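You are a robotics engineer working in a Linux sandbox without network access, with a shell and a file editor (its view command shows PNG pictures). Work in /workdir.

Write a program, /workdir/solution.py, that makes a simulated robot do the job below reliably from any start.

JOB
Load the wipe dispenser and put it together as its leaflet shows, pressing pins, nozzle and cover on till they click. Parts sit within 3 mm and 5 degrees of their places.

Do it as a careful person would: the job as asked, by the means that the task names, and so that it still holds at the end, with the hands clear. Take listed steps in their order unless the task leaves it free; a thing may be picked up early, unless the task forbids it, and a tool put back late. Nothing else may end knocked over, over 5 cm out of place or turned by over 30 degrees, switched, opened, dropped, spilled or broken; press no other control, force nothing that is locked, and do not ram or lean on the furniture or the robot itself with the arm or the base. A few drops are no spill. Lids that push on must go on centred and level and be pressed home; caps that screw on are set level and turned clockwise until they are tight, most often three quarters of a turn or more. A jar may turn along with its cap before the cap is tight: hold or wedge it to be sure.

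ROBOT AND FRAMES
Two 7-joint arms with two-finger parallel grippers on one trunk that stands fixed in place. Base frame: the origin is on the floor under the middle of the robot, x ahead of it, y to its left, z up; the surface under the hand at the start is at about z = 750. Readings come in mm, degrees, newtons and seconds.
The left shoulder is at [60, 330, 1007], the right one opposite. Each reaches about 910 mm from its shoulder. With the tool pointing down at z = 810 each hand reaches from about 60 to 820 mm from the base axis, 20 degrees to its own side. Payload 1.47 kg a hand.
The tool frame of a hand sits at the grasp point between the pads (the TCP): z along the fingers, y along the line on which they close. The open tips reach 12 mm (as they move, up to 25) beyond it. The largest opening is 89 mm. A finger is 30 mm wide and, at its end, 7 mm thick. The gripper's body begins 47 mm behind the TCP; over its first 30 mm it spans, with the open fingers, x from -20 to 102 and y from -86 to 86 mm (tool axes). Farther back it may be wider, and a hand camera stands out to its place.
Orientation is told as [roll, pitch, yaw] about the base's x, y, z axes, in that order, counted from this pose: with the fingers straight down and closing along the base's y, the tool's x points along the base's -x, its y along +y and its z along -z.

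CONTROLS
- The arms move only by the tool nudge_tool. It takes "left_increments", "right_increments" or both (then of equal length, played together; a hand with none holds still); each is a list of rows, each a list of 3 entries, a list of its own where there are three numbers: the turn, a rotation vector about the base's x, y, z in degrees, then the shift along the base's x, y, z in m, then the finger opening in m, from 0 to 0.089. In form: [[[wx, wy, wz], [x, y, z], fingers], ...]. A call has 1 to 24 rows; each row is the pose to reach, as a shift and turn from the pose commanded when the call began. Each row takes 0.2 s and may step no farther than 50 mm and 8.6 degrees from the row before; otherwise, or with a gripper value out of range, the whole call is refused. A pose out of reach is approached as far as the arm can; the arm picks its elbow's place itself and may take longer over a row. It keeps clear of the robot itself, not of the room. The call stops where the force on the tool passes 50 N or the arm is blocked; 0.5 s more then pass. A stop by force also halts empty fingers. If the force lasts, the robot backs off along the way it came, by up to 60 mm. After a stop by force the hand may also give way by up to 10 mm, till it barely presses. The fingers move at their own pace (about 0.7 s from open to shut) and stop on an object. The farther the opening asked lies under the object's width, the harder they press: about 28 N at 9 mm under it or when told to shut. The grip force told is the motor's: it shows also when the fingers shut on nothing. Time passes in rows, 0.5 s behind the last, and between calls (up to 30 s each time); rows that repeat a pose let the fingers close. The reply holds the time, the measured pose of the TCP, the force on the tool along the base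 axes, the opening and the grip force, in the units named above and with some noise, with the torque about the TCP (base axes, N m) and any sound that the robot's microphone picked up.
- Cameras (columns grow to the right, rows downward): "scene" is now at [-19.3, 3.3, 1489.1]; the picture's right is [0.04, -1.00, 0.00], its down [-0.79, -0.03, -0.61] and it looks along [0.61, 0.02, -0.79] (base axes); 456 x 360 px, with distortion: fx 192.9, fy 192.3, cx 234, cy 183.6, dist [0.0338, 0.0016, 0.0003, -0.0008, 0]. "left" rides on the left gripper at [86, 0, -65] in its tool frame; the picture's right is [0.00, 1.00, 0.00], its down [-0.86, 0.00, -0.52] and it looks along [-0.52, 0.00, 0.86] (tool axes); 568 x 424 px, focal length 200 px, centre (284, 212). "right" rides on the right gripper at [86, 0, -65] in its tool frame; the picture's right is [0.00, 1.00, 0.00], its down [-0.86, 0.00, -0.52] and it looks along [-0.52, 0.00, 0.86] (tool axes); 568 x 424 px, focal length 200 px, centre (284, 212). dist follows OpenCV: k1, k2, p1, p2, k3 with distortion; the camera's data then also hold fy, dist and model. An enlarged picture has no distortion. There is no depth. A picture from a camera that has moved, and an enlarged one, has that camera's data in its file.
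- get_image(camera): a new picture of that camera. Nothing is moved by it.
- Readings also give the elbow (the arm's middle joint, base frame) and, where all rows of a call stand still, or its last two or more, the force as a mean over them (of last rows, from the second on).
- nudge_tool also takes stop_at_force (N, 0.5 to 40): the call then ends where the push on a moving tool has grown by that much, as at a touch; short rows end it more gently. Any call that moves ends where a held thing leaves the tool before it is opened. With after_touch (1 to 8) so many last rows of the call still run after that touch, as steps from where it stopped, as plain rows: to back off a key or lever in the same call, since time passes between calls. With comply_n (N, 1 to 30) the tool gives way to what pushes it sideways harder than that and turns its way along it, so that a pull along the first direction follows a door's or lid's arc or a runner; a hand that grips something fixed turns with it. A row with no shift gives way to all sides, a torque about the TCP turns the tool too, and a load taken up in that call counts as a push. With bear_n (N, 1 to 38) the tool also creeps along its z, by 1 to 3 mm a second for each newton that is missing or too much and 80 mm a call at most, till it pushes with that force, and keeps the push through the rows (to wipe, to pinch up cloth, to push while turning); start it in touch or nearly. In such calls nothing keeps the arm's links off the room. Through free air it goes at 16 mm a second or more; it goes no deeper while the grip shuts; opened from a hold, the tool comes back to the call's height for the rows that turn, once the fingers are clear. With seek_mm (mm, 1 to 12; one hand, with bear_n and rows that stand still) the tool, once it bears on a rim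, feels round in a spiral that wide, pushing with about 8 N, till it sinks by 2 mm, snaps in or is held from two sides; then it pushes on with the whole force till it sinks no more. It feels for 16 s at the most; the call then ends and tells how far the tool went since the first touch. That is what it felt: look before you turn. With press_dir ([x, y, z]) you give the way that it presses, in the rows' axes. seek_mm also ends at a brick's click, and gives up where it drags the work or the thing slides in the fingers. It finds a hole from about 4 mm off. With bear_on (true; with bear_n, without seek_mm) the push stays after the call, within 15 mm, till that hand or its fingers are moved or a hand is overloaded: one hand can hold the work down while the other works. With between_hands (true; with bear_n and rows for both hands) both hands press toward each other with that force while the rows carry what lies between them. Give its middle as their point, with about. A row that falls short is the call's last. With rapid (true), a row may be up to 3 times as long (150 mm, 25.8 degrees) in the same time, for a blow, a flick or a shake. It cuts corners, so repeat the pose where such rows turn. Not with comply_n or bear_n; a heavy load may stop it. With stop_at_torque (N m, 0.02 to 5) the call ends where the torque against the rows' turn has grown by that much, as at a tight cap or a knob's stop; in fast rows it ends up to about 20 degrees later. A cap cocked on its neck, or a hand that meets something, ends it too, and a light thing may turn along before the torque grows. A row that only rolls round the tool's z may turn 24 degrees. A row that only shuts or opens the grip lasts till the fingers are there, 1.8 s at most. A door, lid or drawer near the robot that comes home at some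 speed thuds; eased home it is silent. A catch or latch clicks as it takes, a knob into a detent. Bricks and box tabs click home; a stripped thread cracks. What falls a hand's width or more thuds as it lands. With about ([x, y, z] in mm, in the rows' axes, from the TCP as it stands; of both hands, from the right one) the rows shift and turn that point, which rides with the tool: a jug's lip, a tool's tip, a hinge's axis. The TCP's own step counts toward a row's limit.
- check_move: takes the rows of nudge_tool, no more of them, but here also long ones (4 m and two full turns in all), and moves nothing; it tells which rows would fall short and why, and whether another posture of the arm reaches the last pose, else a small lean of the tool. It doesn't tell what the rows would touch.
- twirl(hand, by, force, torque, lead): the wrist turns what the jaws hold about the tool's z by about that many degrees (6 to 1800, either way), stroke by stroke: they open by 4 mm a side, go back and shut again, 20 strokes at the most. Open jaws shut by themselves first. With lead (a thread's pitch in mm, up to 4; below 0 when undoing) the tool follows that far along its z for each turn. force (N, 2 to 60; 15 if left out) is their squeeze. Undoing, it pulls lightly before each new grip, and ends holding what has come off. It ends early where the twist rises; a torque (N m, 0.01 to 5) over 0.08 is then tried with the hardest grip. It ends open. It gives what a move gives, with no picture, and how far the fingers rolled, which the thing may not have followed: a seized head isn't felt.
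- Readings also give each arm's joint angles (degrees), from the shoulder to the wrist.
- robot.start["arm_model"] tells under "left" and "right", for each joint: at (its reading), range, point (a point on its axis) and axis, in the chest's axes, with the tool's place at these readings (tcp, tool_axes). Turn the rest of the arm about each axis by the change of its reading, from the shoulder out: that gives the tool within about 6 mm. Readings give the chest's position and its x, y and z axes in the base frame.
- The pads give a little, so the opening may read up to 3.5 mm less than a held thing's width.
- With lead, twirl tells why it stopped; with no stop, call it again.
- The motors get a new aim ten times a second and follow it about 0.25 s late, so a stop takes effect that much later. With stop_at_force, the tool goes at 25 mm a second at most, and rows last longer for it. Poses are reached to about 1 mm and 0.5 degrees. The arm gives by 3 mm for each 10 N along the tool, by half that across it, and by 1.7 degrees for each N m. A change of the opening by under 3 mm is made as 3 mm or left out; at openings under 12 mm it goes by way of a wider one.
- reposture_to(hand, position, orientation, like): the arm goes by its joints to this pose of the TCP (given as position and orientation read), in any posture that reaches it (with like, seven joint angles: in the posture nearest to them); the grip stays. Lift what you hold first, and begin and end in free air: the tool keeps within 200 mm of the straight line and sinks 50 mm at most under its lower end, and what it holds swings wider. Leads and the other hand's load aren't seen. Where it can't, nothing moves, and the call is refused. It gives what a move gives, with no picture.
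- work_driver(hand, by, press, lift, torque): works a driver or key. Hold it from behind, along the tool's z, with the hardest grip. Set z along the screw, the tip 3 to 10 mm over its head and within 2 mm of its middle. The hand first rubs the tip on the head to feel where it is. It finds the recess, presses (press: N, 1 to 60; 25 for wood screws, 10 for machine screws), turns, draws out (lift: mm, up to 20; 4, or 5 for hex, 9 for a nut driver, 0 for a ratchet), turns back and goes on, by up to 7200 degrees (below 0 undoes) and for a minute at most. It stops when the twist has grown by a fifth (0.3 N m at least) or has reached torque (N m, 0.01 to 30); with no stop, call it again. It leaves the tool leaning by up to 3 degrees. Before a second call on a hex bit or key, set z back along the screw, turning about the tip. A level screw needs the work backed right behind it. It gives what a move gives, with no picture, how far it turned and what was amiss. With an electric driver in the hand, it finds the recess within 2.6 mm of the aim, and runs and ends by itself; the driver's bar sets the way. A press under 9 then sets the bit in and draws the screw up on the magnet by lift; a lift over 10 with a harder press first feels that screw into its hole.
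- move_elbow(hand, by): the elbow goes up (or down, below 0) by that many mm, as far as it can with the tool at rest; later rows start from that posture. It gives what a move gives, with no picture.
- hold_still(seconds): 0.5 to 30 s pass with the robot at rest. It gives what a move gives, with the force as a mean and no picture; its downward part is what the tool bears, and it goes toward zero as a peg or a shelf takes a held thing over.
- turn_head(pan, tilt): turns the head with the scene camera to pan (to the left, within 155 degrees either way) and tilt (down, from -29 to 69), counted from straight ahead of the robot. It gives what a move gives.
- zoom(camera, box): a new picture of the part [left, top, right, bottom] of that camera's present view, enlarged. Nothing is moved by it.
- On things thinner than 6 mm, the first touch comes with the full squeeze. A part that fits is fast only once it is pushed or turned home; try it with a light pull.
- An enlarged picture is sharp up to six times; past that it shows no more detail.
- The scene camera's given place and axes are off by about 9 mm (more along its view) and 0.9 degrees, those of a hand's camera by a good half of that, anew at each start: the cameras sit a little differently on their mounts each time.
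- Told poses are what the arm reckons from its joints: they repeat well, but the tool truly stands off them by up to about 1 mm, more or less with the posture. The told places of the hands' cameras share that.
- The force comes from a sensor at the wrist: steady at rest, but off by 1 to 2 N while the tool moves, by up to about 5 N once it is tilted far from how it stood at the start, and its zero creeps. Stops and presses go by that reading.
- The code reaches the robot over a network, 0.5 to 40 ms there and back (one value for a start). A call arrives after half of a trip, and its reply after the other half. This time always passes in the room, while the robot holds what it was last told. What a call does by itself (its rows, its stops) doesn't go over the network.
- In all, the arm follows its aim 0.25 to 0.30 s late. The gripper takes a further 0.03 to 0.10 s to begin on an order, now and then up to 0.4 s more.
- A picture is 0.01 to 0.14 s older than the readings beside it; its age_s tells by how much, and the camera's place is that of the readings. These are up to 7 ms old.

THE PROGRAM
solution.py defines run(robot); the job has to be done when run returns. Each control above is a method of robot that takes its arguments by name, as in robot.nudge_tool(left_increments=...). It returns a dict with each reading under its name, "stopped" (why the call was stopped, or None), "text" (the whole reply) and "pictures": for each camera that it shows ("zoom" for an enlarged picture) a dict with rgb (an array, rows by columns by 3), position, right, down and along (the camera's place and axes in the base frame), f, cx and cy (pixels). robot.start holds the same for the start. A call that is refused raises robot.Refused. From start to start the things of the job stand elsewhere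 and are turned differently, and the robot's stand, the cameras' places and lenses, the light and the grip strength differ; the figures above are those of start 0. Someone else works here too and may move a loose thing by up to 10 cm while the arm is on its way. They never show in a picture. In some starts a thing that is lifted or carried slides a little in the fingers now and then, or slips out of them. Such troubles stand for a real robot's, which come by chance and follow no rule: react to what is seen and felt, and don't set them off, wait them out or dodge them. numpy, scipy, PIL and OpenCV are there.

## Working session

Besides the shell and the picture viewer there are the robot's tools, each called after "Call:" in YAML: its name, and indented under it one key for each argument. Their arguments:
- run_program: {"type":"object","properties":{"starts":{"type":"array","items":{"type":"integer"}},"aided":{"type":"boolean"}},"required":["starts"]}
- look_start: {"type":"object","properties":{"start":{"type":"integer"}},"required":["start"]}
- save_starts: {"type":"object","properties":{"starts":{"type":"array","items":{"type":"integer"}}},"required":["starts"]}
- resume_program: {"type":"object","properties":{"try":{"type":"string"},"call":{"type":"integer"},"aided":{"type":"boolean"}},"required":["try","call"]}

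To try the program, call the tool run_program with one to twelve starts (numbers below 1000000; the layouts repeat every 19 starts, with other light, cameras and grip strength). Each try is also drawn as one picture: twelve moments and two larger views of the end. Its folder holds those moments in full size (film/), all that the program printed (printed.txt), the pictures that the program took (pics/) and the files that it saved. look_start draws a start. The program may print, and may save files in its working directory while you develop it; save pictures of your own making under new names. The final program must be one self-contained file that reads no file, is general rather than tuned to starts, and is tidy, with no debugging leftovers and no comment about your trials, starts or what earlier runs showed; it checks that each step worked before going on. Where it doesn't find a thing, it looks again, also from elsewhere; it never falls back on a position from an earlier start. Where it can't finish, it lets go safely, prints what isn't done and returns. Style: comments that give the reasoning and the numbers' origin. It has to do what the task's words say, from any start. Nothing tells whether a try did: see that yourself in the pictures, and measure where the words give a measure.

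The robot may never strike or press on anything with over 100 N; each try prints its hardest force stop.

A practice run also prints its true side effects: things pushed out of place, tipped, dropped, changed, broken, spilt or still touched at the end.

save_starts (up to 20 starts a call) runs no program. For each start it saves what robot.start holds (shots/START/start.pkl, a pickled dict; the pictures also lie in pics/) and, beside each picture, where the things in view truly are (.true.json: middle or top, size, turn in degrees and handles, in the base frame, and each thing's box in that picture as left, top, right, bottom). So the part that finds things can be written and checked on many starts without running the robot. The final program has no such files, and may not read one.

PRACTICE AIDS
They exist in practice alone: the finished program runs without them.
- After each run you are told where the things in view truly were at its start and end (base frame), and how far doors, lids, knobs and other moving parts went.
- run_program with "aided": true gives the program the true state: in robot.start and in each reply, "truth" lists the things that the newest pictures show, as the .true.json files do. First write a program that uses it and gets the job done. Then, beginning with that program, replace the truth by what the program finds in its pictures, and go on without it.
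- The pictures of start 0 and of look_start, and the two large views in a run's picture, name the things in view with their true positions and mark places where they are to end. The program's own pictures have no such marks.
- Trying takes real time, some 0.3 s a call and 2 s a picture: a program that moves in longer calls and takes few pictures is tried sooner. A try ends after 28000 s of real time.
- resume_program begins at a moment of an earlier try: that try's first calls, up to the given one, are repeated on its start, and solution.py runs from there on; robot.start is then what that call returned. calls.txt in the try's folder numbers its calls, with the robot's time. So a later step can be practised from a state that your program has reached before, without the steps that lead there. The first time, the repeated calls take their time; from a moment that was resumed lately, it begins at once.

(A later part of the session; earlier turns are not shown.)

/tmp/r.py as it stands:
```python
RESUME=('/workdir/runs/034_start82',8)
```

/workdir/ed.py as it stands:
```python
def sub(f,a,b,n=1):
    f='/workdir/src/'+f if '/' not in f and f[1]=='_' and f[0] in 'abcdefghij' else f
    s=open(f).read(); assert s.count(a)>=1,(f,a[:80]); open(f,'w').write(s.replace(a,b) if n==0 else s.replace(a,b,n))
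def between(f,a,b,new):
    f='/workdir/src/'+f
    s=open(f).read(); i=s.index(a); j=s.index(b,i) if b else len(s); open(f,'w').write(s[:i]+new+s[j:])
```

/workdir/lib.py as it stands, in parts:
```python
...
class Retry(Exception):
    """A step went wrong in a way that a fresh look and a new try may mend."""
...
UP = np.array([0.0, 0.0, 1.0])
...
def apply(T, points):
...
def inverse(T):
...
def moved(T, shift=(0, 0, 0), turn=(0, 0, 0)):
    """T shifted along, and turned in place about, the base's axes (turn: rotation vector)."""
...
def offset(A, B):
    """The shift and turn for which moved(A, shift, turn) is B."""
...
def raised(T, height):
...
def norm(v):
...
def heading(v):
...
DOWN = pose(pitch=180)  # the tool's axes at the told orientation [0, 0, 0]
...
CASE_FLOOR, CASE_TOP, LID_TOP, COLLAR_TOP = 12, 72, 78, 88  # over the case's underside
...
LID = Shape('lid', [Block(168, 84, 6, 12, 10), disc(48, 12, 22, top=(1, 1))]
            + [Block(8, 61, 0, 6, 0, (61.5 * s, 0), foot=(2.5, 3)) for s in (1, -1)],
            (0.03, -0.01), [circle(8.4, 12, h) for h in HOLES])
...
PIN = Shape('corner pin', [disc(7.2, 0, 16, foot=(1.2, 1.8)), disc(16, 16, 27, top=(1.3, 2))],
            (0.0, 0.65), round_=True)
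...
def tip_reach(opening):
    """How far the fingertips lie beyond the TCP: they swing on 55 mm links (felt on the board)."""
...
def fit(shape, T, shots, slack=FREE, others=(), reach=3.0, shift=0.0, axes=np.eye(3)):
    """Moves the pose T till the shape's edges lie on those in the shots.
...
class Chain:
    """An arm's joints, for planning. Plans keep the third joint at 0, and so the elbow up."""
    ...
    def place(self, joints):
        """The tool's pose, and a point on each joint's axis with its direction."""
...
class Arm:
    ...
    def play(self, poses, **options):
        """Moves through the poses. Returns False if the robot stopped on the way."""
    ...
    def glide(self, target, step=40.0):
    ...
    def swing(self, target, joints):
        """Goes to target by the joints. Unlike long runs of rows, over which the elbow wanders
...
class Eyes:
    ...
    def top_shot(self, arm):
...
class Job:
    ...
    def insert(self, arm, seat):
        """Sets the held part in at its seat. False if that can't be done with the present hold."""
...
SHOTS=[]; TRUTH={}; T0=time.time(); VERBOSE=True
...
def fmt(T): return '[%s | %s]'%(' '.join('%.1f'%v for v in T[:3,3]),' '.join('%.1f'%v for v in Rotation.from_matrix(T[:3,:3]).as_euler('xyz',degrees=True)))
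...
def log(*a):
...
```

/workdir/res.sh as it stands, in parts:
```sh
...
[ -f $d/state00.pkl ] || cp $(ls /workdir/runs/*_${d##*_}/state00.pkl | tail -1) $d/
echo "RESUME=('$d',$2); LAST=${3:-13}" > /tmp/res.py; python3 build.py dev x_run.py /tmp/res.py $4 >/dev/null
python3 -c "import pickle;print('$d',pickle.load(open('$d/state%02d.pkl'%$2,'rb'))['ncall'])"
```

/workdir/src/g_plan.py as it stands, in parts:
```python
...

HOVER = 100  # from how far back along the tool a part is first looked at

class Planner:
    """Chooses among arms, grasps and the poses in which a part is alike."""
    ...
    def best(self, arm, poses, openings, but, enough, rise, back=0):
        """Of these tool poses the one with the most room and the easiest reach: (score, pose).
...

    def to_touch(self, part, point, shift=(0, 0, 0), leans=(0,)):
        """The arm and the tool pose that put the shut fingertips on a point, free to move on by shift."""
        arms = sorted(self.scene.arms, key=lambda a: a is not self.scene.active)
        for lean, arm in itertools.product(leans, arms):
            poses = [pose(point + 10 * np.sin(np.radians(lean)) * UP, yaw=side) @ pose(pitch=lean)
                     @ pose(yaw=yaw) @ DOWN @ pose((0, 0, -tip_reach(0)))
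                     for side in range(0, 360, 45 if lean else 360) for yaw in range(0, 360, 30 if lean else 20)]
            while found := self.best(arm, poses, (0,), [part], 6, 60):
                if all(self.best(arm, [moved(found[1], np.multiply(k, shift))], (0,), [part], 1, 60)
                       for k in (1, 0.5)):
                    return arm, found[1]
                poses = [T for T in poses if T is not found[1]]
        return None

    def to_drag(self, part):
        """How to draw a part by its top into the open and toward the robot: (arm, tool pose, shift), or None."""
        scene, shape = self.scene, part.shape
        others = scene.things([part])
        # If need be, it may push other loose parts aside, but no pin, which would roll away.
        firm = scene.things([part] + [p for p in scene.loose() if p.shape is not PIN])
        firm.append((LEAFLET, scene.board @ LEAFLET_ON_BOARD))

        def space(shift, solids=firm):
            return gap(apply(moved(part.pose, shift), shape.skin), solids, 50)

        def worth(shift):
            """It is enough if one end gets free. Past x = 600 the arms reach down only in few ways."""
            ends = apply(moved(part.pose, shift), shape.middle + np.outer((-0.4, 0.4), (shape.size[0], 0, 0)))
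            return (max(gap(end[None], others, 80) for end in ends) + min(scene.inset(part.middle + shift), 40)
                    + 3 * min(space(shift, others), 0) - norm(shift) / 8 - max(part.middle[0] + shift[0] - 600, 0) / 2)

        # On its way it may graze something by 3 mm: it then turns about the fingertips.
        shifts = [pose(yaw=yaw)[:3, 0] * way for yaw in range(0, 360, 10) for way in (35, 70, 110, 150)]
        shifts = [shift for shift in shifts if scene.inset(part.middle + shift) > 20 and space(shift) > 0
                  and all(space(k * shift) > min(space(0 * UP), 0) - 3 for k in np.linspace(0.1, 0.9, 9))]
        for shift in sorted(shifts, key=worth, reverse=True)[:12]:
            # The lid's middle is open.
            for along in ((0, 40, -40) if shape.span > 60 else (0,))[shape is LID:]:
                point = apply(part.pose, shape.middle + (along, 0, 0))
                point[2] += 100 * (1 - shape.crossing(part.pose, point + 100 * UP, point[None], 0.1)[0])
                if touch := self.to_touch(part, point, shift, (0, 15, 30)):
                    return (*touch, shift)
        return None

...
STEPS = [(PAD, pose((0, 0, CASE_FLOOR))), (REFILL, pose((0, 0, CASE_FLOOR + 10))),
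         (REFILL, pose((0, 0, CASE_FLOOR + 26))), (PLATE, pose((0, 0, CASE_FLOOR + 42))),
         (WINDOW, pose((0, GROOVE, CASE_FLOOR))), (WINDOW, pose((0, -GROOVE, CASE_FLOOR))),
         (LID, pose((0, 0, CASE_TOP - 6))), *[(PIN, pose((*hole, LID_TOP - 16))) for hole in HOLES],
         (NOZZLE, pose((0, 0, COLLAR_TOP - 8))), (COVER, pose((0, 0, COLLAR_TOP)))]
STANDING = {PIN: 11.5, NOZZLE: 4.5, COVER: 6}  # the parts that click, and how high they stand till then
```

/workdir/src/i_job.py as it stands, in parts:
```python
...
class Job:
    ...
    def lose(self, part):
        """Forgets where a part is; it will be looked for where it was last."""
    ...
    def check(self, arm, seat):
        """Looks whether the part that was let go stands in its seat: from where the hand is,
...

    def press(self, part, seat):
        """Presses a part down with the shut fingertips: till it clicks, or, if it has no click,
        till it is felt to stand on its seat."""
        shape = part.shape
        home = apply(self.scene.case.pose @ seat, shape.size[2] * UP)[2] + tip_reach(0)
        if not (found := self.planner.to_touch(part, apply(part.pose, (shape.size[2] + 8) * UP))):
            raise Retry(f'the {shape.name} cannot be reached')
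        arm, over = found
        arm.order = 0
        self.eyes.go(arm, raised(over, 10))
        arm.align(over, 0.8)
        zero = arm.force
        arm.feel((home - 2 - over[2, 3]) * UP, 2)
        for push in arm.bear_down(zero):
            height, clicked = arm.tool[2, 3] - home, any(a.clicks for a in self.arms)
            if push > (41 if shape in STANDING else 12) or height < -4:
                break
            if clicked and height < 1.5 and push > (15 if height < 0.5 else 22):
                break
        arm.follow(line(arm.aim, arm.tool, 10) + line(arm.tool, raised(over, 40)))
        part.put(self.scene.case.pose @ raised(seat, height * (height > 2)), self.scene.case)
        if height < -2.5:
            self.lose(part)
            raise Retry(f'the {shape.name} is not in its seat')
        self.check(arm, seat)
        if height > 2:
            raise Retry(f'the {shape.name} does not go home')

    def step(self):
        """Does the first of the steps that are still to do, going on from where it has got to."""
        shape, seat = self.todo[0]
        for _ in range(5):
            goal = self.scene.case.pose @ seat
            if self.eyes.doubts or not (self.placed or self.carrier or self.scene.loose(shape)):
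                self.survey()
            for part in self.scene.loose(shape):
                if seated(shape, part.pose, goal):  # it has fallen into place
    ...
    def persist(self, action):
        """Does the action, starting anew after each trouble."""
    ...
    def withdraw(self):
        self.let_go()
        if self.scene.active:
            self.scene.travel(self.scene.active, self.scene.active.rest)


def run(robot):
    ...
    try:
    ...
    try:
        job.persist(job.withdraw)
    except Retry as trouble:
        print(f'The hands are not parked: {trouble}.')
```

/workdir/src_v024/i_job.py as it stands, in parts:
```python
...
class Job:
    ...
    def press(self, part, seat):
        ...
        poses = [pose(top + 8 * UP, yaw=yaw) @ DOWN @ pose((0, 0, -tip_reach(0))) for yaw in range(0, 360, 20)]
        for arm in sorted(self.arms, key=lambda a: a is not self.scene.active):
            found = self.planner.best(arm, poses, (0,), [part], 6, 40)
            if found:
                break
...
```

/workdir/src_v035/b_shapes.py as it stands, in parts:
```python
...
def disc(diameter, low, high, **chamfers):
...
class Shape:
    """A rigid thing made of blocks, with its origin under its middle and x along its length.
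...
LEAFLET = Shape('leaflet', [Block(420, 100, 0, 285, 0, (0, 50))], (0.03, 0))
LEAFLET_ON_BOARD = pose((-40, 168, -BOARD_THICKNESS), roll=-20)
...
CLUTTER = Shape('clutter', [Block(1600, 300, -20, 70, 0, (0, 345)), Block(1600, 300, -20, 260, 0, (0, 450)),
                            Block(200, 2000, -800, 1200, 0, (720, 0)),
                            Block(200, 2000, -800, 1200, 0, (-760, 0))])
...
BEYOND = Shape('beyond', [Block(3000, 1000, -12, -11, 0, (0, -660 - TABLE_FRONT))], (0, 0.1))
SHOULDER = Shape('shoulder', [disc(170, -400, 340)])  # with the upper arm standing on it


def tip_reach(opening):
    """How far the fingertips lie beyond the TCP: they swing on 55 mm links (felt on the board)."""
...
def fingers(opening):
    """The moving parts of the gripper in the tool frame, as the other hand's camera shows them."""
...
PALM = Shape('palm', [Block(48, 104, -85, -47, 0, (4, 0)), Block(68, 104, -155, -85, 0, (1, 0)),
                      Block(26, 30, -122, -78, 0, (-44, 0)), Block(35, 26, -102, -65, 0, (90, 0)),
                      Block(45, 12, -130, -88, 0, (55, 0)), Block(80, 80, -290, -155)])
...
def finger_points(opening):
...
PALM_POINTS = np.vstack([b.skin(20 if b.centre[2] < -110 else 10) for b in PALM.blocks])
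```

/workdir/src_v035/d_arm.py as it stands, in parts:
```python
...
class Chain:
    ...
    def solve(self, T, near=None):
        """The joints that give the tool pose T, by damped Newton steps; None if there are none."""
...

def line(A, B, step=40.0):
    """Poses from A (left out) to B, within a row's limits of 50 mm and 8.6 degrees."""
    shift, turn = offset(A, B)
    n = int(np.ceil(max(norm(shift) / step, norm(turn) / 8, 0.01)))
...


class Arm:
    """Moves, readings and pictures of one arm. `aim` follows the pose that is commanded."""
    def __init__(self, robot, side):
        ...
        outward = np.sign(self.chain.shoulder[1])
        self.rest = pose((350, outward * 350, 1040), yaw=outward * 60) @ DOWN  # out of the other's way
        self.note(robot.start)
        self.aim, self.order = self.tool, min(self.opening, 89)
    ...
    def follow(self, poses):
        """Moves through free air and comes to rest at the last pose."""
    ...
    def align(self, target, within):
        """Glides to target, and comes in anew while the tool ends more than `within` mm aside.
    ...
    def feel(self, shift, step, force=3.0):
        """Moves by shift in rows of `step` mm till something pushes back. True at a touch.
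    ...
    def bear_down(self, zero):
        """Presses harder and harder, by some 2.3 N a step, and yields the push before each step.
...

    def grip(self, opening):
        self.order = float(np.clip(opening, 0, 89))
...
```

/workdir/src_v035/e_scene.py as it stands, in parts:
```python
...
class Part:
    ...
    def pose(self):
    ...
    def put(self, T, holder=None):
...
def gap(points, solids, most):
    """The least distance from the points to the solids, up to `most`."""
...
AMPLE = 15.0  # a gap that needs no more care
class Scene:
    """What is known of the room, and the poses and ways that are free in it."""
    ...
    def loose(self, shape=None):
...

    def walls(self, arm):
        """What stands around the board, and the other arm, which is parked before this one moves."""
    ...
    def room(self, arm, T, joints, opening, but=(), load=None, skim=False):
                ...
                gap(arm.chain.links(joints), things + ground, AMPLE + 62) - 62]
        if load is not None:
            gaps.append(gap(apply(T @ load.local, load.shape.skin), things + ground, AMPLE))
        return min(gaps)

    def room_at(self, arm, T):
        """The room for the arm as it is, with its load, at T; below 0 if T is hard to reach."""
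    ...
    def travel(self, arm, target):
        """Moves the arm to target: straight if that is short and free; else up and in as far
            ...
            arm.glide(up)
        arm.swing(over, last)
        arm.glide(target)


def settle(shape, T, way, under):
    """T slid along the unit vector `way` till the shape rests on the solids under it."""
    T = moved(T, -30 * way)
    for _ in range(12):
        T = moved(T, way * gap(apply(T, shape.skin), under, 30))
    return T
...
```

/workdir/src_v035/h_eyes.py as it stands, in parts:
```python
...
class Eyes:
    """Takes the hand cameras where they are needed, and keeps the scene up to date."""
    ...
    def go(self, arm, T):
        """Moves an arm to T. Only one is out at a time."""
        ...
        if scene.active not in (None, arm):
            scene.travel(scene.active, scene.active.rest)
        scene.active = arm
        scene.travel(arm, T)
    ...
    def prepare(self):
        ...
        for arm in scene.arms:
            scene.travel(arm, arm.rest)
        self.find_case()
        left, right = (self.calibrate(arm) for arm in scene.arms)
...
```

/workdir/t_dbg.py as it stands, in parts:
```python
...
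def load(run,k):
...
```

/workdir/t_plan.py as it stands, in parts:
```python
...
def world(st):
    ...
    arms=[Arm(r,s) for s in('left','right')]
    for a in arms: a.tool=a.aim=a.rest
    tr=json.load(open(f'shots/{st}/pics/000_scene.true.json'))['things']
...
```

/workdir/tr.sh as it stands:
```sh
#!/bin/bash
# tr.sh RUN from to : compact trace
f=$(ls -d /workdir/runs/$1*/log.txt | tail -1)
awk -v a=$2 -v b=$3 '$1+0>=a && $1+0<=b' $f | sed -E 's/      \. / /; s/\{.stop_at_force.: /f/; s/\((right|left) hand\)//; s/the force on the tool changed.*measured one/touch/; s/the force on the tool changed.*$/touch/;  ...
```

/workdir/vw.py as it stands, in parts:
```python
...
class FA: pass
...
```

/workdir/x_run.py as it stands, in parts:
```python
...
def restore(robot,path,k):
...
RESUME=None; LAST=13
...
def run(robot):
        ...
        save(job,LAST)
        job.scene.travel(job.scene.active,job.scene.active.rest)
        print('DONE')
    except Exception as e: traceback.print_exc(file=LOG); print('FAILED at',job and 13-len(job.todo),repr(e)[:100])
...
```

View /workdir/runs/038_start122/film.png

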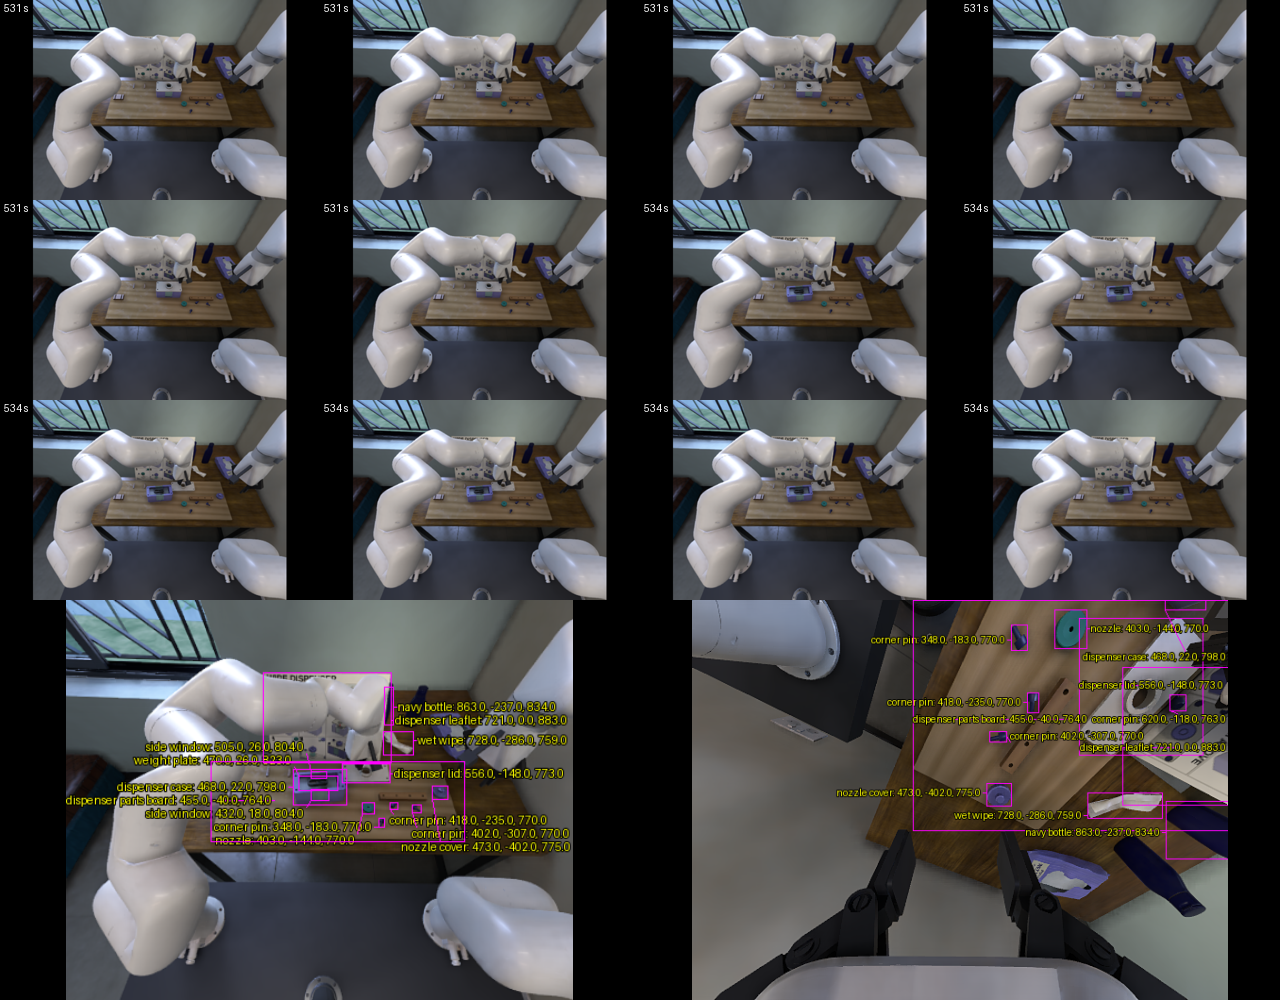

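```bash
cd /workdir && cat > /tmp/q.py <<'E'
import sys; sys.path.insert(0,'/workdir')
from vw import *
st=pickle.load(open('runs/036_start116/state00.pkl','rb'))['start']
L,R=Chain(st,'left'),Chain(st,'right')
def segs(c,q):
    T,p,a=c.place(np.array(q,float)); print(np.round(p).tolist(),T[:3,3].round()); return T,p
for ql,qr in (([72.4,45.7,-11.4,73.6,-49.3,68.3,109.9],[-1.3,-37.5,-1.8,137.8,-1.3,79.6,-122.6]),([79.5,43.4,-16.6,77.0,-43.0,74.6,114.4],[-1.9,-37.5,-1.5,137.7,-1.0,79.7,-123.1])):
    (TL,pl),(TR,pr)=segs(L,ql),segs(R,qr)
    def S(T,p): return {'up':np.linspace(p[1],p[3],30),'fore':np.linspace(p[3],p[4],30),'wr':np.linspace(p[4],p[6],10),'fl':np.linspace(p[6],apply(T,(0,0,-155)),15),'hand':np.linspace(apply(T,(0,0,-155)),T[:3,3],15),'cam':apply(T,[(90,0,-80)])}
    A,B=S(TL,pl),S(TR,pr)
    d=sorted((round(np.linalg.norm(a[:,None]-b[None],axis=2).min()),i,j) for i,a in A.items() for j,b in B.items()); print(d[:8])
    print(apply(inverse(TL),pl[3:]).round())
E
python3 /tmp/q.py; grep -h "would meet\|out of reach" runs/0[23]*/log.txt | sed -E 's/short by.*//' | sort | uniq -c
```

```text
[[60.0, 330.0, 1007.0], [60.0, 330.0, 1007.0], [123.0, 130.0, 1212.0], [144.0, 99.0, 1175.0], [302.0, -200.0, 1079.0], [302.0, -200.0, 1079.0], [387.0, -241.0, 1000.0]] [ 497. -194.  910.]
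[[60.0, -330.0, 1007.0], [60.0, -330.0, 1007.0], [-119.0, -326.0, 1240.0], [-77.0, -328.0, 1271.0], [273.0, -346.0, 1286.0], [273.0, -346.0, 1286.0], [350.0, -349.0, 1189.0]] [ 350. -350. 1040.]
[(82, 'fore', 'cam'), (82, 'wr', 'cam'), (118, 'fl', 'hand'), (118, 'hand', 'hand'), (121, 'wr', 'hand'), (144, 'fl', 'cam'), (144, 'hand', 'cam'), (157, 'fore', 'hand')]
[[  85. -408. -327.]
 [  26.  -71. -247.]
 [  26.  -71. -247.]
 [  -0.    0. -150.]]
[[60.0, 330.0, 1007.0], [60.0, 330.0, 1007.0], [97.0, 132.0, 1220.0], [118.0, 99.0, 1185.0], [266.0, -204.0, 1088.0], [266.0, -204.0, 1088.0], [352.0, -234.0, 1005.0]] [ 455. -173.  914.]
[[60.0, -330.0, 1007.0], [60.0, -330.0, 1007.0], [-118.0, -324.0, 1240.0], [-77.0, -327.0, 1271.0], [273.0, -346.0, 1287.0], [273.0, -346.0, 1287.0], [349.0, -350.0, 1190.0]] [ 350. -350. 1040.]
[(82, 'wr', 'cam'), (84, 'fore', 'cam'), (119, 'fl', 'hand'), (119, 'hand', 'hand'), (122, 'wr', 'hand'), (126, 'fl', 'cam'), (126, 'hand', 'cam'), (168, 'fore', 'hand')]
[[ 126. -406. -283.]
 [  31.  -69. -247.]
 [  31.  -69. -247.]
 [  -0.    0. -150.]]
     13 left hand out of reach, approached as far as the arm can: row 1 (row 1: the arm would meet the other arm; 
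```

```bash
cd /workdir && python3 - <<'E'
from ed import *
between('e_scene.py',"    def walls(self, arm):","    def room_at(",'''    def walls(self):
        if self.board is None:
            return []
        return [(LEAFLET, self.board @ LEAFLET_ON_BOARD), (CLUTTER, self.board)]

    def other(self, arm):
        """The solids of the other arm. If that one is out, it is parked before this one moves."""
        other = next(a for a in self.arms if a is not arm)
        parked = other is self.active
        return other.chain.solids(tuple(other.rest_joints if parked else other.joints),
                                  89 if parked else round(other.opening))

    def room(self, arm, T, joints, opening, but=(), load=None, skim=False):
        """The free room around a hand at T, less what each of its parts should keep anyway.

        The fingers are modelled closely, and with `skim` they may come as near to the level
        ground as they like; palm and links are known less well. The robot itself refuses to
        bring its arms within some 10 mm of each other, so they keep 20 mm apart."""
        things, ground, other = self.things(but) + self.walls(), self.ground(), self.other(arm)
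        tips, palm = apply(T, finger_points(round(opening))), apply(T, PALM_POINTS)
        links, own = arm.chain.links(joints), [(SHOULDER, pose(arm.chain.shoulder))]
        if load is not None:
            carried = apply(T @ load.local, load.shape.skin)
        checks = [(tips, things + own, 0), (palm, things + own + ground, 4), (links, things + ground, LINK_RADIUS),
                  (tips, other, 20), (palm, other, 20), (links, other, LINK_RADIUS + 20)]
        if load is not None:
            checks.append((apply(T @ load.local, load.shape.skin), things + ground + other, 0))
        return min(gap(tips, ground, AMPLE) * (100 if skim else 1),
                   *(gap(points, solids, AMPLE + keep) - keep for points, solids, keep in checks))

''')
sub('e_scene.py',"""        if load is not None:
            carried = apply(T @ load.local, load.shape.skin)
""","")
sub('b_shapes.py',"""SHOULDER = Shape('shoulder', [disc(170, -400, 340)])  # with the upper arm standing on it
""","""SHOULDER = Shape('shoulder', [disc(170, -400, 340)])  # with the upper arm standing on it
LINK_RADIUS = 62
LINK = Shape('link', [disc(2 * LINK_RADIUS, -50, 50)])  # a row of these stands for forearm and wrist
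""")
sub('d_arm.py',"""

def line(A, B""","""
    @lru_cache(maxsize=8)
    def solids(self, joints, opening):
        \"\"\"The whole arm as an obstacle to the other one.\"\"\"
        T = self.place(joints)[0]
        return [(SHOULDER, pose(self.shoulder)), (fingers(opening), T), (PALM, T),
                *((LINK, pose(point)) for point in self.links(joints)[:-1])]


def line(A, B""")
sub('d_arm.py',"""        self.rest = pose((350, outward * 350, 1040), yaw=outward * 60) @ DOWN  # out of the other's way
""","""        # It waits out of the other arm's way, with its camera turned outward.
        self.rest = pose((350, outward * 350, 1040), yaw=-outward * 90) @ DOWN
        self.rest_joints = self.chain.solve(self.rest)
""")
E
grep -n "walls(" *.py src/*.py | grep -v "^lib\|^solution"; python3 build.py lib; cat > /tmp/q.py <<'E'
import sys; sys.path.insert(0,'/workdir')
from t_plan import *
for st in range(19):
    start=pickle.load(open(f'shots/{st}/start.pkl','rb')); r=FA(); r.start=start
    arms=[Arm(r,s) for s in('left','right')]; sc=Scene(arms); out=[]
    for a in arms:
        def gl(T,step=0,a=a): a.aim=a.tool=T; a.joints=a.chain.solve(T,a.joints); out.append('g')
        def sw(T,q,a=a): a.aim=a.tool=T; a.joints=q; out.append('s')
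        a.glide,a.swing=gl,sw
    for a in arms:
        out.append(str((a.tool[:3,3].round().tolist(),round(sc.room(a,a.tool,a.joints,89)))))
        try: sc.travel(a,a.rest)
        except Retry as e: out.append(str(e))
    print(st,*out)
print([a.rest_joints.round() for a in arms])
E
OMP_NUM_THREADS=1 python3 /tmp/q.py; grep -n "class FA" -A4 vw.py
```

```text
t_flat.py:11:        if 0.5<gap(apply(A,sh.skin),sc.things()+sc.walls(sc.arms[0]),99)<40 and gap(apply(case.pose,CASE.skin),[(sh,A)],99)>0: break
t_flat2.py:11:        if 0.5<gap(apply(A,sh.skin),sc.things()+sc.walls(sc.arms[0]),99)<40 and gap(apply(case.pose,CASE.skin),[(sh,A)],99)>0: break
src/e_scene.py:75:    def walls(self):
src/e_scene.py:93:        things, ground, other = self.things(but) + self.walls(), self.ground(), self.other(arm)
2139 lines
0 ([378.0, 104.0, 1130.0], 15) s g ([354.0, -165.0, 1126.0], 15) s g
1 ([379.0, 96.0, 1096.0], 15) s g ([432.0, -302.0, 1038.0], 15) s g
2 ([460.0, 53.0, 1003.0], 15) s g ([468.0, -388.0, 1082.0], 15) s g
3 ([387.0, 58.0, 1084.0], 15) s g ([352.0, -300.0, 1132.0], 15) s g
4 ([496.0, 86.0, 1052.0], 15) s g ([373.0, -275.0, 1081.0], 15) s g
5 ([417.0, 201.0, 1087.0], 15) s g ([432.0, -166.0, 1027.0], 15) s g
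6 ([460.0, 56.0, 1003.0], 15) s g ([401.0, -313.0, 1054.0], 15) s g
7 ([387.0, 60.0, 1092.0], 15) s g ([436.0, -318.0, 1045.0], 15) s g
8 ([390.0, 42.0, 1086.0], 15) s g ([409.0, -343.0, 1054.0], 15) s g
9 ([442.0, 139.0, 1055.0], 15) s g ([415.0, -205.0, 1080.0], 15) s g
10 ([492.0, 14.0, 1077.0], 15) s g ([448.0, -459.0, 1052.0], 15) s g
11 ([440.0, 143.0, 1062.0], 15) s g ([347.0, -181.0, 1100.0], 15) s g
12 ([434.0, 162.0, 1064.0], 15) s g ([400.0, -231.0, 1046.0], 15) s g
13 ([386.0, 64.0, 1052.0], 15) s g ([382.0, -261.0, 1091.0], 15) s g
14 ([386.0, 68.0, 1108.0], 15) s g ([378.0, -267.0, 1072.0], 15) s g
15 ([384.0, 75.0, 1056.0], 15) s g ([375.0, -271.0, 1089.0], 15) s g
16 ([374.0, 117.0, 1130.0], 15) s g ([358.0, -158.0, 1102.0], 15) s g
17 ([442.0, 136.0, 1035.0], 15) s g ([417.0, -199.0, 1068.0], 15) s g
18 ([453.0, 95.0, 1033.0], 15) s g ([367.0, -281.0, 1103.0], 15) s g
[array([ -4., -37.,   0., 138.,  -0.,  80.,  86.]), array([ -4., -37.,   0., 138.,   0.,  80.,  86.])]
6:class FA: pass
7-def loadrun(run):
8-    d=sorted(glob.glob(f'/workdir/runs/{run}*/shots.pkl'))[-1]
9-    return pickle.load(open(d,'rb'))
10-def mkshot(p,mount=None):
```

```bash
cd /workdir && sed -i 's/sc.walls(sc.arms\[0\])/sc.walls()/' t_flat.py t_flat2.py && python3 - <<'E'
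from ed import *
between('g_plan.py',"    def to_touch(","    def to_drag(",'''    def to_touch(self, part, point, leans=(0,), shift=(0, 0, 0), arms=None):
        """The arm and the tool pose that put the shut fingertips on a point, free to move on by shift."""
        arms = arms or sorted(self.scene.arms, key=lambda a: a is not self.scene.active)
        for lean, arm in itertools.product(leans, arms):
            poses = [touching(point, lean, side, yaw) for side in range(0, 360, 45 if lean else 360)
                     for yaw in range(0, 360, 30 if lean else 20)]
            while found := self.best(arm, poses, (0,), [part], 6, 60):
                if all(self.best(arm, [moved(found[1], np.multiply(k, shift))], (0,), [part], 1, 60)
                       for k in (1, 0.5)):
                    return arm, found[1]
                poses = [T for T in poses if T is not found[1]]
        return None

    def to_steady(self, pin):
        """The arm and the tool pose that hold the lid down between its collar and the far pins,
        leaning away from the hand that presses this one. None if there is no such pose."""
        scene = self.scene
        end = np.sign(pin.local[0, 3])
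        point, away = apply(scene.case.pose, (-48 * end, 0, LID_TOP)), -end * scene.case.pose[:3, 0]
        arm = max(scene.arms, key=lambda a: a.chain.shoulder @ away)
        for lean in (30, 20, 40):
            poses = [touching(point, lean, heading(away), yaw) for yaw in (90, 110, 180, 250, 270)]
            if found := self.best(arm, poses, (0,), [scene.lid], 6, 60):
                return arm, found[1]
        return None

''')
sub('g_plan.py',"self.to_touch(part, point, shift, (0, 15, 30))","self.to_touch(part, point, (0, 15, 30), shift)")
sub('g_plan.py',"""HOVER = 100""",'''def touching(point, lean, side, yaw):
    """The tool pose with the shut fingertips on a point, leaning toward the heading `side`."""
    return (pose(point + 10 * np.sin(np.radians(lean)) * UP, yaw=side) @ pose(pitch=lean)
            @ pose(yaw=yaw) @ DOWN @ pose((0, 0, -tip_reach(0))))


HOVER = 100''')
between('i_job.py',"    def press(self, part, seat):","    def step(self):",'''    def steady(self, pin):
        """Holds the case down with one hand, and returns that arm.

        A pin sits only 9 mm inside the case's foot, and the jolt of its snap can tip the
        light case out from under the finger. 15 N on the far half keep it down."""
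        if not (found := self.planner.to_steady(pin)):
            return None
        arm, T = found
        arm.order = 0
        self.eyes.go(arm, raised(T, 14))
        zero = arm.force
        arm.feel(-22 * UP, 2)
        for push in arm.bear_down(zero):
            if push > 15 or arm.tool[2, 3] < T[2, 3] - 8:
                break
        self.scene.active = None  # it stays while the other hand works
        return arm

    def press(self, part, seat):
        """Presses a part down with the shut fingertips: till it clicks, or, if it has no click,
        till it is felt to stand on its seat."""
        shape = part.shape
        home = apply(self.scene.case.pose @ seat, shape.size[2] * UP)[2] + tip_reach(0)
        helper = self.steady(part) if shape is PIN else None
        if not (found := self.planner.to_touch(part, apply(part.pose, (shape.size[2] + 8) * UP),
                                               arms=helper and [a for a in self.arms if a is not helper])):
            raise Retry(f'the {shape.name} cannot be reached')
        arm, over = found
        arm.order = 0
        self.eyes.go(arm, raised(over, 10))
        arm.align(over, 0.8)
        zero = arm.force
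        arm.feel((home - 2 - over[2, 3]) * UP, 2)
        for push in arm.bear_down(zero):
            height, clicked = arm.tool[2, 3] - home, any(a.clicks for a in self.arms)
            if push > (41 if shape in STANDING else 12) or height < -4:
                break
            if clicked and height < 1.5 and push > (15 if height < 0.5 else 22):
                break
        for hand in filter(None, (arm, helper)):
            hand.lift(50)
        part.put(self.scene.case.pose @ raised(seat, height * (height > 2)), self.scene.case)
        if helper:
            self.eyes.go(helper, helper.rest)
        if height < -2.5:
            self.lose(part)
            raise Retry(f'the {shape.name} is not in its seat')
        self.check(arm, seat)
        if height > 2:
            raise Retry(f'the {shape.name} does not go home')

''')
sub('d_arm.py',"""    def grip(self, opening):""",'''    def lift(self, height):
        """Eases off what the tool bears on, and rises."""
        self.follow(line(self.aim, self.tool, 10) + line(self.tool, raised(self.tool, height)))

    def grip(self, opening):''')
E
echo ok
```

```text
ok
```

```bash
cd /workdir && python3 - <<'E'
from ed import *
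between('i_job.py',"    def press(self, part, seat):","    def step(self):",'''    def push_home(self, part, seat, arms):
        """Presses a part down with the shut fingertips: till it clicks, or, if it has no click, till
        it is felt to stand on its seat. Returns the arm and how high the part then is over its seat."""
        shape = part.shape
        home = apply(self.scene.case.pose @ seat, shape.size[2] * UP)[2] + tip_reach(0)
        if not (found := self.planner.to_touch(part, apply(part.pose, (shape.size[2] + 8) * UP), arms)):
            raise Retry(f'the {shape.name} cannot be reached')
        arm, over = found
        arm.order = 0
        self.eyes.go(arm, raised(over, 10))
        arm.align(over, 0.8)
        zero = arm.force
        arm.feel((home - 2 - over[2, 3]) * UP, 2)
        for push in arm.bear_down(zero):
            height, clicked = arm.tool[2, 3] - home, any(a.clicks for a in self.arms)
            if push > (41 if shape in STANDING else 12) or height < -4:
                break
            if clicked and height < 1.5 and push > (15 if height < 0.5 else 22):
                break
        arm.lift(50)
        return arm, height

    def press(self, part, seat):
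        """Presses a part home, and looks whether it is."""
        helper = self.steady(part) if part.shape is PIN else None
        try:
            arm, height = self.push_home(part, seat, [a for a in self.arms if a is not helper])
        finally:
            if helper:
                helper.lift(50)
                self.scene.park(helper)
        part.put(self.scene.case.pose @ raised(seat, height * (height > 2)), self.scene.case)
        if height < -2.5:
            self.lose(part)
            raise Retry(f'the {part.shape.name} is not in its seat')
        self.check(arm, seat)
        if height > 2:
            raise Retry(f'the {part.shape.name} does not go home')

''')
sub('g_plan.py','''    def to_touch(self, part, point, leans=(0,), shift=(0, 0, 0), arms=None):''','''    def to_touch(self, part, point, arms, leans=(0,), shift=(0, 0, 0)):''')
sub('g_plan.py','''        arms = arms or sorted(self.scene.arms, key=lambda a: a is not self.scene.active)
''','''        arms = sorted(arms, key=lambda a: a is not self.scene.active)
''')
sub('g_plan.py',"self.to_touch(part, point, (0, 15, 30), shift)","self.to_touch(part, point, scene.arms, (0, 15, 30), shift)")
sub('e_scene.py','''        arm.swing(over, last)
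        arm.glide(target)
''','''        arm.swing(over, last)
        arm.glide(target)

    def park(self, arm):
        """Takes an arm out of the way, past the other one wherever that is."""
        active, self.active = self.active, arm
        self.travel(arm, arm.rest)
        self.active = None if active is arm else active
''')
sub('h_eyes.py',"""            scene.travel(scene.active, scene.active.rest)
""","""            scene.park(scene.active)
""")
sub('h_eyes.py',"""            scene.travel(arm, arm.rest)
""","""            scene.park(arm)
""")
sub('i_job.py',"""        if self.scene.active:
            self.scene.travel(self.scene.active, self.scene.active.rest)
""","""        for arm in sorted(self.arms, key=lambda a: a is not self.scene.active):
            self.scene.park(arm)
""")
sub('x_run.py',"        job.scene.travel(job.scene.active,job.scene.active.rest)\n","        job.persist(job.withdraw)\n")
E
python3 build.py lib; cat > t_steady.py <<'E'
from t_plan import *
for st in map(int,sys.argv[1:]):
    sc,case=world(st); pl=Planner(sc); out=[]
    for a in sc.arms:
        a.joints=a.rest_joints
        def gl(T,step=0,a=a): a.aim=a.tool=T; a.joints=a.chain.solve(T,a.joints)
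        def sw(T,q,a=a): a.aim=a.tool=T; a.joints=q
        a.glide,a.swing=gl,sw
    ey=Eyes(sc)
    for sh,seat in STEPS[:11]:
        p=sc.loose(sh)[0]; p.put(case.pose@raised(seat,7*(sh is PIN)),case)
        if sh is LID: sc.lid=p
        if sh is not PIN: continue
        t0=time.time()
        h,T=pl.to_steady(p); h.order=h.opening=0; ey.go(h,raised(T,14)); h.glide(T); sc.active=None
        f=pl.to_touch(p,apply(p.pose,35*UP),[a for a in sc.arms if a is not h])
        if not f: out.append('NONE'); sc.park(h); continue
        a,O=f; a.order=a.opening=0; ey.go(a,raised(O,10)); a.glide(raised(O,-15))
        pts=np.vstack([apply(a.tool,PALM_POINTS),apply(a.tool,finger_points(0))])
        out.append('%s%s %s gap %.0f %.0f %.1fs'%(h.side[0],fmt(T@DOWN).split('|')[1],fmt(O@DOWN).split()[-1],gap(pts,sc.other(a),200),gap(a.chain.links(a.joints),sc.other(a),300)-62,time.time()-t0))
        a.glide(raised(O,35)); h.glide(raised(T,50)); sc.park(h); p.put(case.pose@seat,case)
    print(st,' | '.join(out))
E
sed -i 's/for a in arms: a.tool=a.aim=a.rest$/for a in arms: a.tool=a.aim=a.rest; a.joints=a.rest_joints/' t_plan.py; OMP_NUM_THREADS=1 python3 t_steady.py 0 1 2 3 5 13 17
```

```text
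2196 lines
0 l 28.5 -9.8 -162.5] 100.0] gap 60 82 0.2s | l 28.5 -9.8 -162.5] -140.0] gap 44 76 0.3s | r -30.0 -0.0 -180.0] 180.0] gap 57 83 0.2s | r -30.0 -0.0 -180.0] 160.0] gap 52 83 0.3s
1 l 30.0 -0.0 180.0] 100.0] gap 59 83 0.2s | l 30.0 -0.0 180.0] 100.0] gap 59 83 0.2s | r 0.0 -30.0 90.0] -120.0] gap 68 79 0.2s | r 0.0 -30.0 90.0] 40.0] gap 63 79 0.3s
2 l 0.0 -30.0 -90.0] -120.0] gap 52 79 0.2s | l 0.0 -30.0 -90.0] -80.0] gap 26 79 0.5s | r 0.0 -30.0 90.0] -100.0] gap 69 79 0.4s | r 0.0 -30.0 90.0] -100.0] gap 67 79 0.3s
3 l 0.0 -30.0 -90.0] -160.0] gap 70 79 0.2s | l 0.0 -30.0 -90.0] -140.0] gap 55 79 0.3s | r -30.0 -0.0 -180.0] 40.0] gap 43 83 0.3s | r -30.0 -0.0 -180.0] 40.0] gap 52 83 0.4s
5 NONE | l 30.0 -0.0 180.0] 100.0] gap 59 83 0.2s | r -30.0 -0.0 -180.0] -120.0] gap 60 83 0.2s | r -30.0 -0.0 -180.0] 60.0] gap 51 83 0.3s
13 l 30.0 -0.0 180.0] 100.0] gap 59 83 0.2s | l 30.0 -0.0 180.0] -140.0] gap 39 83 0.3s | r -30.0 -0.0 -180.0] -100.0] gap 59 83 0.2s | r -30.0 -0.0 -180.0] 60.0] gap 51 83 0.3s
17 l 30.0 -0.0 180.0] 100.0] gap 59 83 0.2s | l 30.0 -0.0 180.0] 100.0] gap 59 83 0.3s | r 0.0 -30.0 90.0] 100.0] gap 26 79 0.5s | r 0.0 -30.0 90.0] 80.0] gap 26 79 0.6s
```

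```bash
cd /workdir && cat > /tmp/q.py <<'E'
import sys; sys.path.insert(0,'/workdir')
from t_plan import *
sc,case=world(5); a=sc.arms[1]
for p in ((679,35),(700,35),(700,60),(720,60)):
  for z in (865,875,900,925):
    print(p,z,[ (lambda q: None if q is None else round(q[3]))(a.chain.solve(touching(np.array([*p,z]),l,210,y))) for l,y in((0,0),(5,0),(10,0))],end=' ; ')
  print()
import json
print([ [round(v) for v in [x for x in json.load(open(f'shots/{s}/pics/000_scene.true.json'))['things'] if 'board' in x['name']][0]['centre'][:2]] for s in range(19)])
E
python3 /tmp/q.py
```

```text
(679, 35) 865 [None, 50, 64] ; (679, 35) 875 [None, 48, 63] ; (679, 35) 900 [None, 43, 60] ; (679, 35) 925 [None, 34, 56] ; 
(700, 35) 865 [None, 23, 54] ; (700, 35) 875 [None, None, 53] ; (700, 35) 900 [None, None, 49] ; (700, 35) 925 [None, None, 43] ; 
(700, 60) 865 [None, None, 44] ; (700, 60) 875 [None, None, 42] ; (700, 60) 900 [None, None, 36] ; (700, 60) 925 [None, None, None] ; 
(720, 60) 865 [None, None, None] ; (720, 60) 875 [None, None, None] ; (720, 60) 900 [None, None, None] ; (720, 60) 925 [None, None, None] ; 
[[555, 10], [555, -40], [455, 10], [455, -40], [455, -40], [605, 110], [555, -40], [455, 10], [455, -40], [405, 10], [455, 10], [555, 60], [555, 10], [605, 10], [455, -40], [505, -40], [405, 60], [505, 10], [555, -40]]
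```

```bash
cd /workdir && python3 - <<'E'
from ed import *
sub('i_job.py',"""        home = apply(self.scene.case.pose @ seat, shape.size[2] * UP)[2] + tip_reach(0)
        if not (found := self.planner.to_touch(part, apply(part.pose, (shape.size[2] + 8) * UP), arms)):
            raise Retry(f'the {shape.name} cannot be reached')
        arm, over = found
""","""        point = apply(part.pose, (shape.size[2] + 8) * UP)
        if not (found := self.planner.to_touch(part, point, arms, (0, 6, 12))):
            raise Retry(f'the {shape.name} cannot be reached')
        arm, over = found
        home = over[2, 3] - point[2] + apply(self.scene.case.pose @ seat, shape.size[2] * UP)[2]
""")
sub('/workdir/t_steady.py',"if a is not h])","if a is not h],(0,6,12))")
E
cat > x_bench.py <<'E'
def pull(job,pin,seat):
    sc,eyes=job.scene,job.eyes; L,R=sc.arms; C=sc.case.pose
    away=heading(-C[:3,0])
    T=touching(apply(C,(38,22,LID_TOP)),42,away,90)
    L.order=0; L.glide(raised(T,70)); L.glide(raised(T,10)); z=L.force; L.feel(-16*UP,2)
    for _ in range(12):
        if (L.force-z)[2]>33: break
        L.play([moved(L.aim,(*((L.force-z)[:2]/8),-4))]*3)
    G=R.grip_at=pose(apply(C@seat,(0,0,16+2.5))+tip_reach(16)*UP,yaw=job.yaw)@DOWN
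    R.order=26; R.glide(raised(G,20)); R.align(G,0.5); z0=R.tool[2,3]; zr=R.force; R.grip(0); fs=[]
    for _ in range(14):
        R.play([moved(R.aim,(*((R.force-zr)[:2]/8),3))]*3); fs.append((round(R.tool[2,3]-z0,1),round((R.force-zr)[2])))
        if R.tool[2,3]-z0>5 or (R.force-zr)[2]<-42: break
    R.play([raised(R.tool,0)]*3)
    if R.tool[2,3]-z0>8: R.play([raised(R.aim,7-(R.tool[2,3]-z0))]*3)
    h=R.tool[2,3]-z0; R.grip(26); R.lift(30); L.lift(70)
    log('pulled',h,fs); return h,fs
def bench(job,n,modes):
    sc,eyes=job.scene,job.eyes; L,R=sc.arms; seat=STEPS[7][1]
    for a in job.arms: a.aim=a.tool; a.order=a.opening
    sc.active=L; L.lift(30); sc.park(L)
    pin=min(sc.loose(PIN),key=lambda p:norm(p.middle-(423,4,770))); pin.put(sc.case.pose@raised(seat,9),sc.case)
    job.yaw=heading(sc.case.pose[:3,0])+180; h=9
    over=lambda h:pose(apply(sc.case.pose@seat,(0,0,27+h))+tip_reach(0)*UP,yaw=job.yaw)@DOWN
    R.order=0; eyes.go(R,over(40)); sc.active=None
    far=lambda:touching(apply(sc.case.pose,(-48,0,LID_TOP)),30,heading(-sc.case.pose[:3,0]),90)
    L.order=0; eyes.go(L,raised(far(),70)); g=np.random.default_rng(SEED)
    def where():
        R.order=0; R.glide(over(40)); s=eyes.top_shot(R)
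        T,q=fit(LID,sc.lid.pose,[s],(5,5,0.2,0.2,0.2,3),shift=4); SHOTS.clear(); return T,q
    for k in range(n):
        mode=modes[k%len(modes)]
        A,q=where()
        if q<0.6: print('lost',q); return
        sc.case.put(moved(sc.case.pose,*offset(sc.lid.pose,A)))
        if 'H' in mode:
            L.glide(raised(far(),14)); z=L.force; L.feel(-22*UP,2)
            for push in L.bear_down(z):
                if push>15: break
        else: L.glide(raised(far(),70))
        R.clicks=L.clicks=0; O=moved(over(h+6),(*g.normal(0,0.5,2),0)); R.glide(O); z=R.force; R.feel(-10*UP,2); home=over(0)[2,3]; before=0; stop=''
        for push in R.bear_down(z):
            if R.stopped and 'limit' in R.stopped: stop+=R.stopped[40:52]
            if R.clicks or L.clicks or push>41 or R.tool[2,3]-home<-3: break
            before=push
        hh=R.tool[2,3]-home; lat=(R.force-z)[:2]; ck=R.clicks+L.clicks
        R.aim=R.aim; R.play(line(R.aim,R.tool,10)+line(R.tool,raised(R.tool,30))+[raised(R.tool,30)]*2)
        if 'H' in mode: L.lift(70)
        B,q=where(); d,t=offset(A,B)
        log('RESULT',mode,'%.0f>%.0f'%(before,push),'h %.1f'%hh,lat.round(1),ck,'shift',d[:2].round(1),round(t[2],1),'q %.2f'%q,stop)
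        if q<0.6 or not ck: print('odd end',k); return
        sc.case.put(moved(sc.case.pose,*offset(sc.lid.pose,B)))
        h,fs=pull(job,pin,seat)
        if h<4: print('no pull',fs); return
def run(robot):
    try: job=restore(robot,*RESUME); bench(job,N,MODES); print('DONE')
    except Exception as e: traceback.print_exc(file=LOG); print('FAILED',repr(e)[:100])
E
echo "RESUME=('/workdir/runs/036_start122',7); N=4; MODES=['H','-']; SEED=0" > /tmp/r.py; python3 build.py lib; OMP_NUM_THREADS=1 python3 t_steady.py 5; python3 build.py dev x_run.py x_bench.py /tmp/r.py
```

```text
2197 lines
5 l 30.0 -0.0 180.0] 105.1] gap 68 94 0.3s | l 30.0 -0.0 180.0] 100.0] gap 59 83 0.2s | r -30.0 -0.0 -180.0] -120.0] gap 60 83 0.2s | r -30.0 -0.0 -180.0] 60.0] gap 51 83 0.3s
2300 lines
```

Call:
resume_program:
  try: "036_start122"
  call: 437

```text
start 122: the program ran to its end; ended at 559 s after 33 calls; force stops 0; side effects: none; picture: runs/039_start122/film.png
truly, at the start (base frame, mm): moisture pad middle [560.0, 175.0, 775.0], turned -90.0 degrees; wipe refill middle [460.0, 175.0, 770.0], turned -90.0 degrees; wipe refill middle [324.0, 265.0, 770.0], turned 68.0 degrees; weight plate middle [291.0, -109.0, 768.0], turned 88.0 degrees; side window middle [455.0, 326.0, 792.0], turned 0.0 degrees; side window middle [455.0, 286.0, 792.0], turned 0.0 degrees; dispenser lid middle [550.0, -265.0, 773.0], turned -90.0 degrees; corner pin middle [423.0, 4.0, 770.0], turned -59.0 degrees; corner pin middle [418.0, -235.0, 770.0], turned -144.0 degrees; corner pin middle [402.0, -307.0, 770.0], turned -47.0 degrees; corner pin middle [348.0, -183.0, 770.0], turned -114.0 degrees; nozzle middle [403.0, -144.0, 770.0], turned 114.0 degrees; nozzle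 cover middle [473.0, -402.0, 775.0], turned -66.0 degrees; dispenser case middle [500.0, -40.0, 798.0], turned -90.0 degrees; dispenser parts board middle [455.0, -40.0, 764.0], turned -90.0 degrees; dispenser leaflet middle [721.0, 0.0, 883.0], turned -90.0 degrees
truly, at the end (base frame, mm): moisture pad middle [501.0, -41.0, 779.0], turned 90.0 degrees; wipe refill middle [501.0, -40.0, 792.0], turned 90.0 degrees; wipe refill middle [502.0, -40.0, 808.0], turned -90.0 degrees; weight plate middle [501.0, -40.0, 823.0], turned 90.0 degrees; side window middle [537.0, -40.0, 804.0], turned -89.0 degrees; side window middle [464.0, -40.0, 804.0], turned -90.0 degrees; dispenser lid middle [500.0, -40.0, 839.0], turned -90.0 degrees; corner pin middle [529.0, -115.0, 837.0], turned 64.0 degrees; corner pin middle [418.0, -235.0, 770.0], turned -144.0 degrees; corner pin middle [402.0, -307.0, 770.0], turned -47.0 degrees; corner pin middle [348.0, -183.0, 770.0], turned -114.0 degrees; nozzle middle [403.0, -144.0, 770.0], turned 114.0 degrees; nozzle cover middle [473.0, -402.0, 775.0], turned -66.0 degrees; dispenser case middle [500.0, -40.0, 798.0], turned -90.0 degrees; dispenser parts board middle [455.0, -40.0, 764.0], turned -90.0 degrees; dispenser leaflet middle [721.0, 0.0, 883.0], turned -90.0 degrees
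FAILED Retry('the left arm fell short by 12 mm')
```

```bash
cd /workdir && W=200 ./tr.sh 039 445 999 | grep -v " press " ; grep "reach\|RESULT" runs/039*/log.txt
```

```text
(no output)
```

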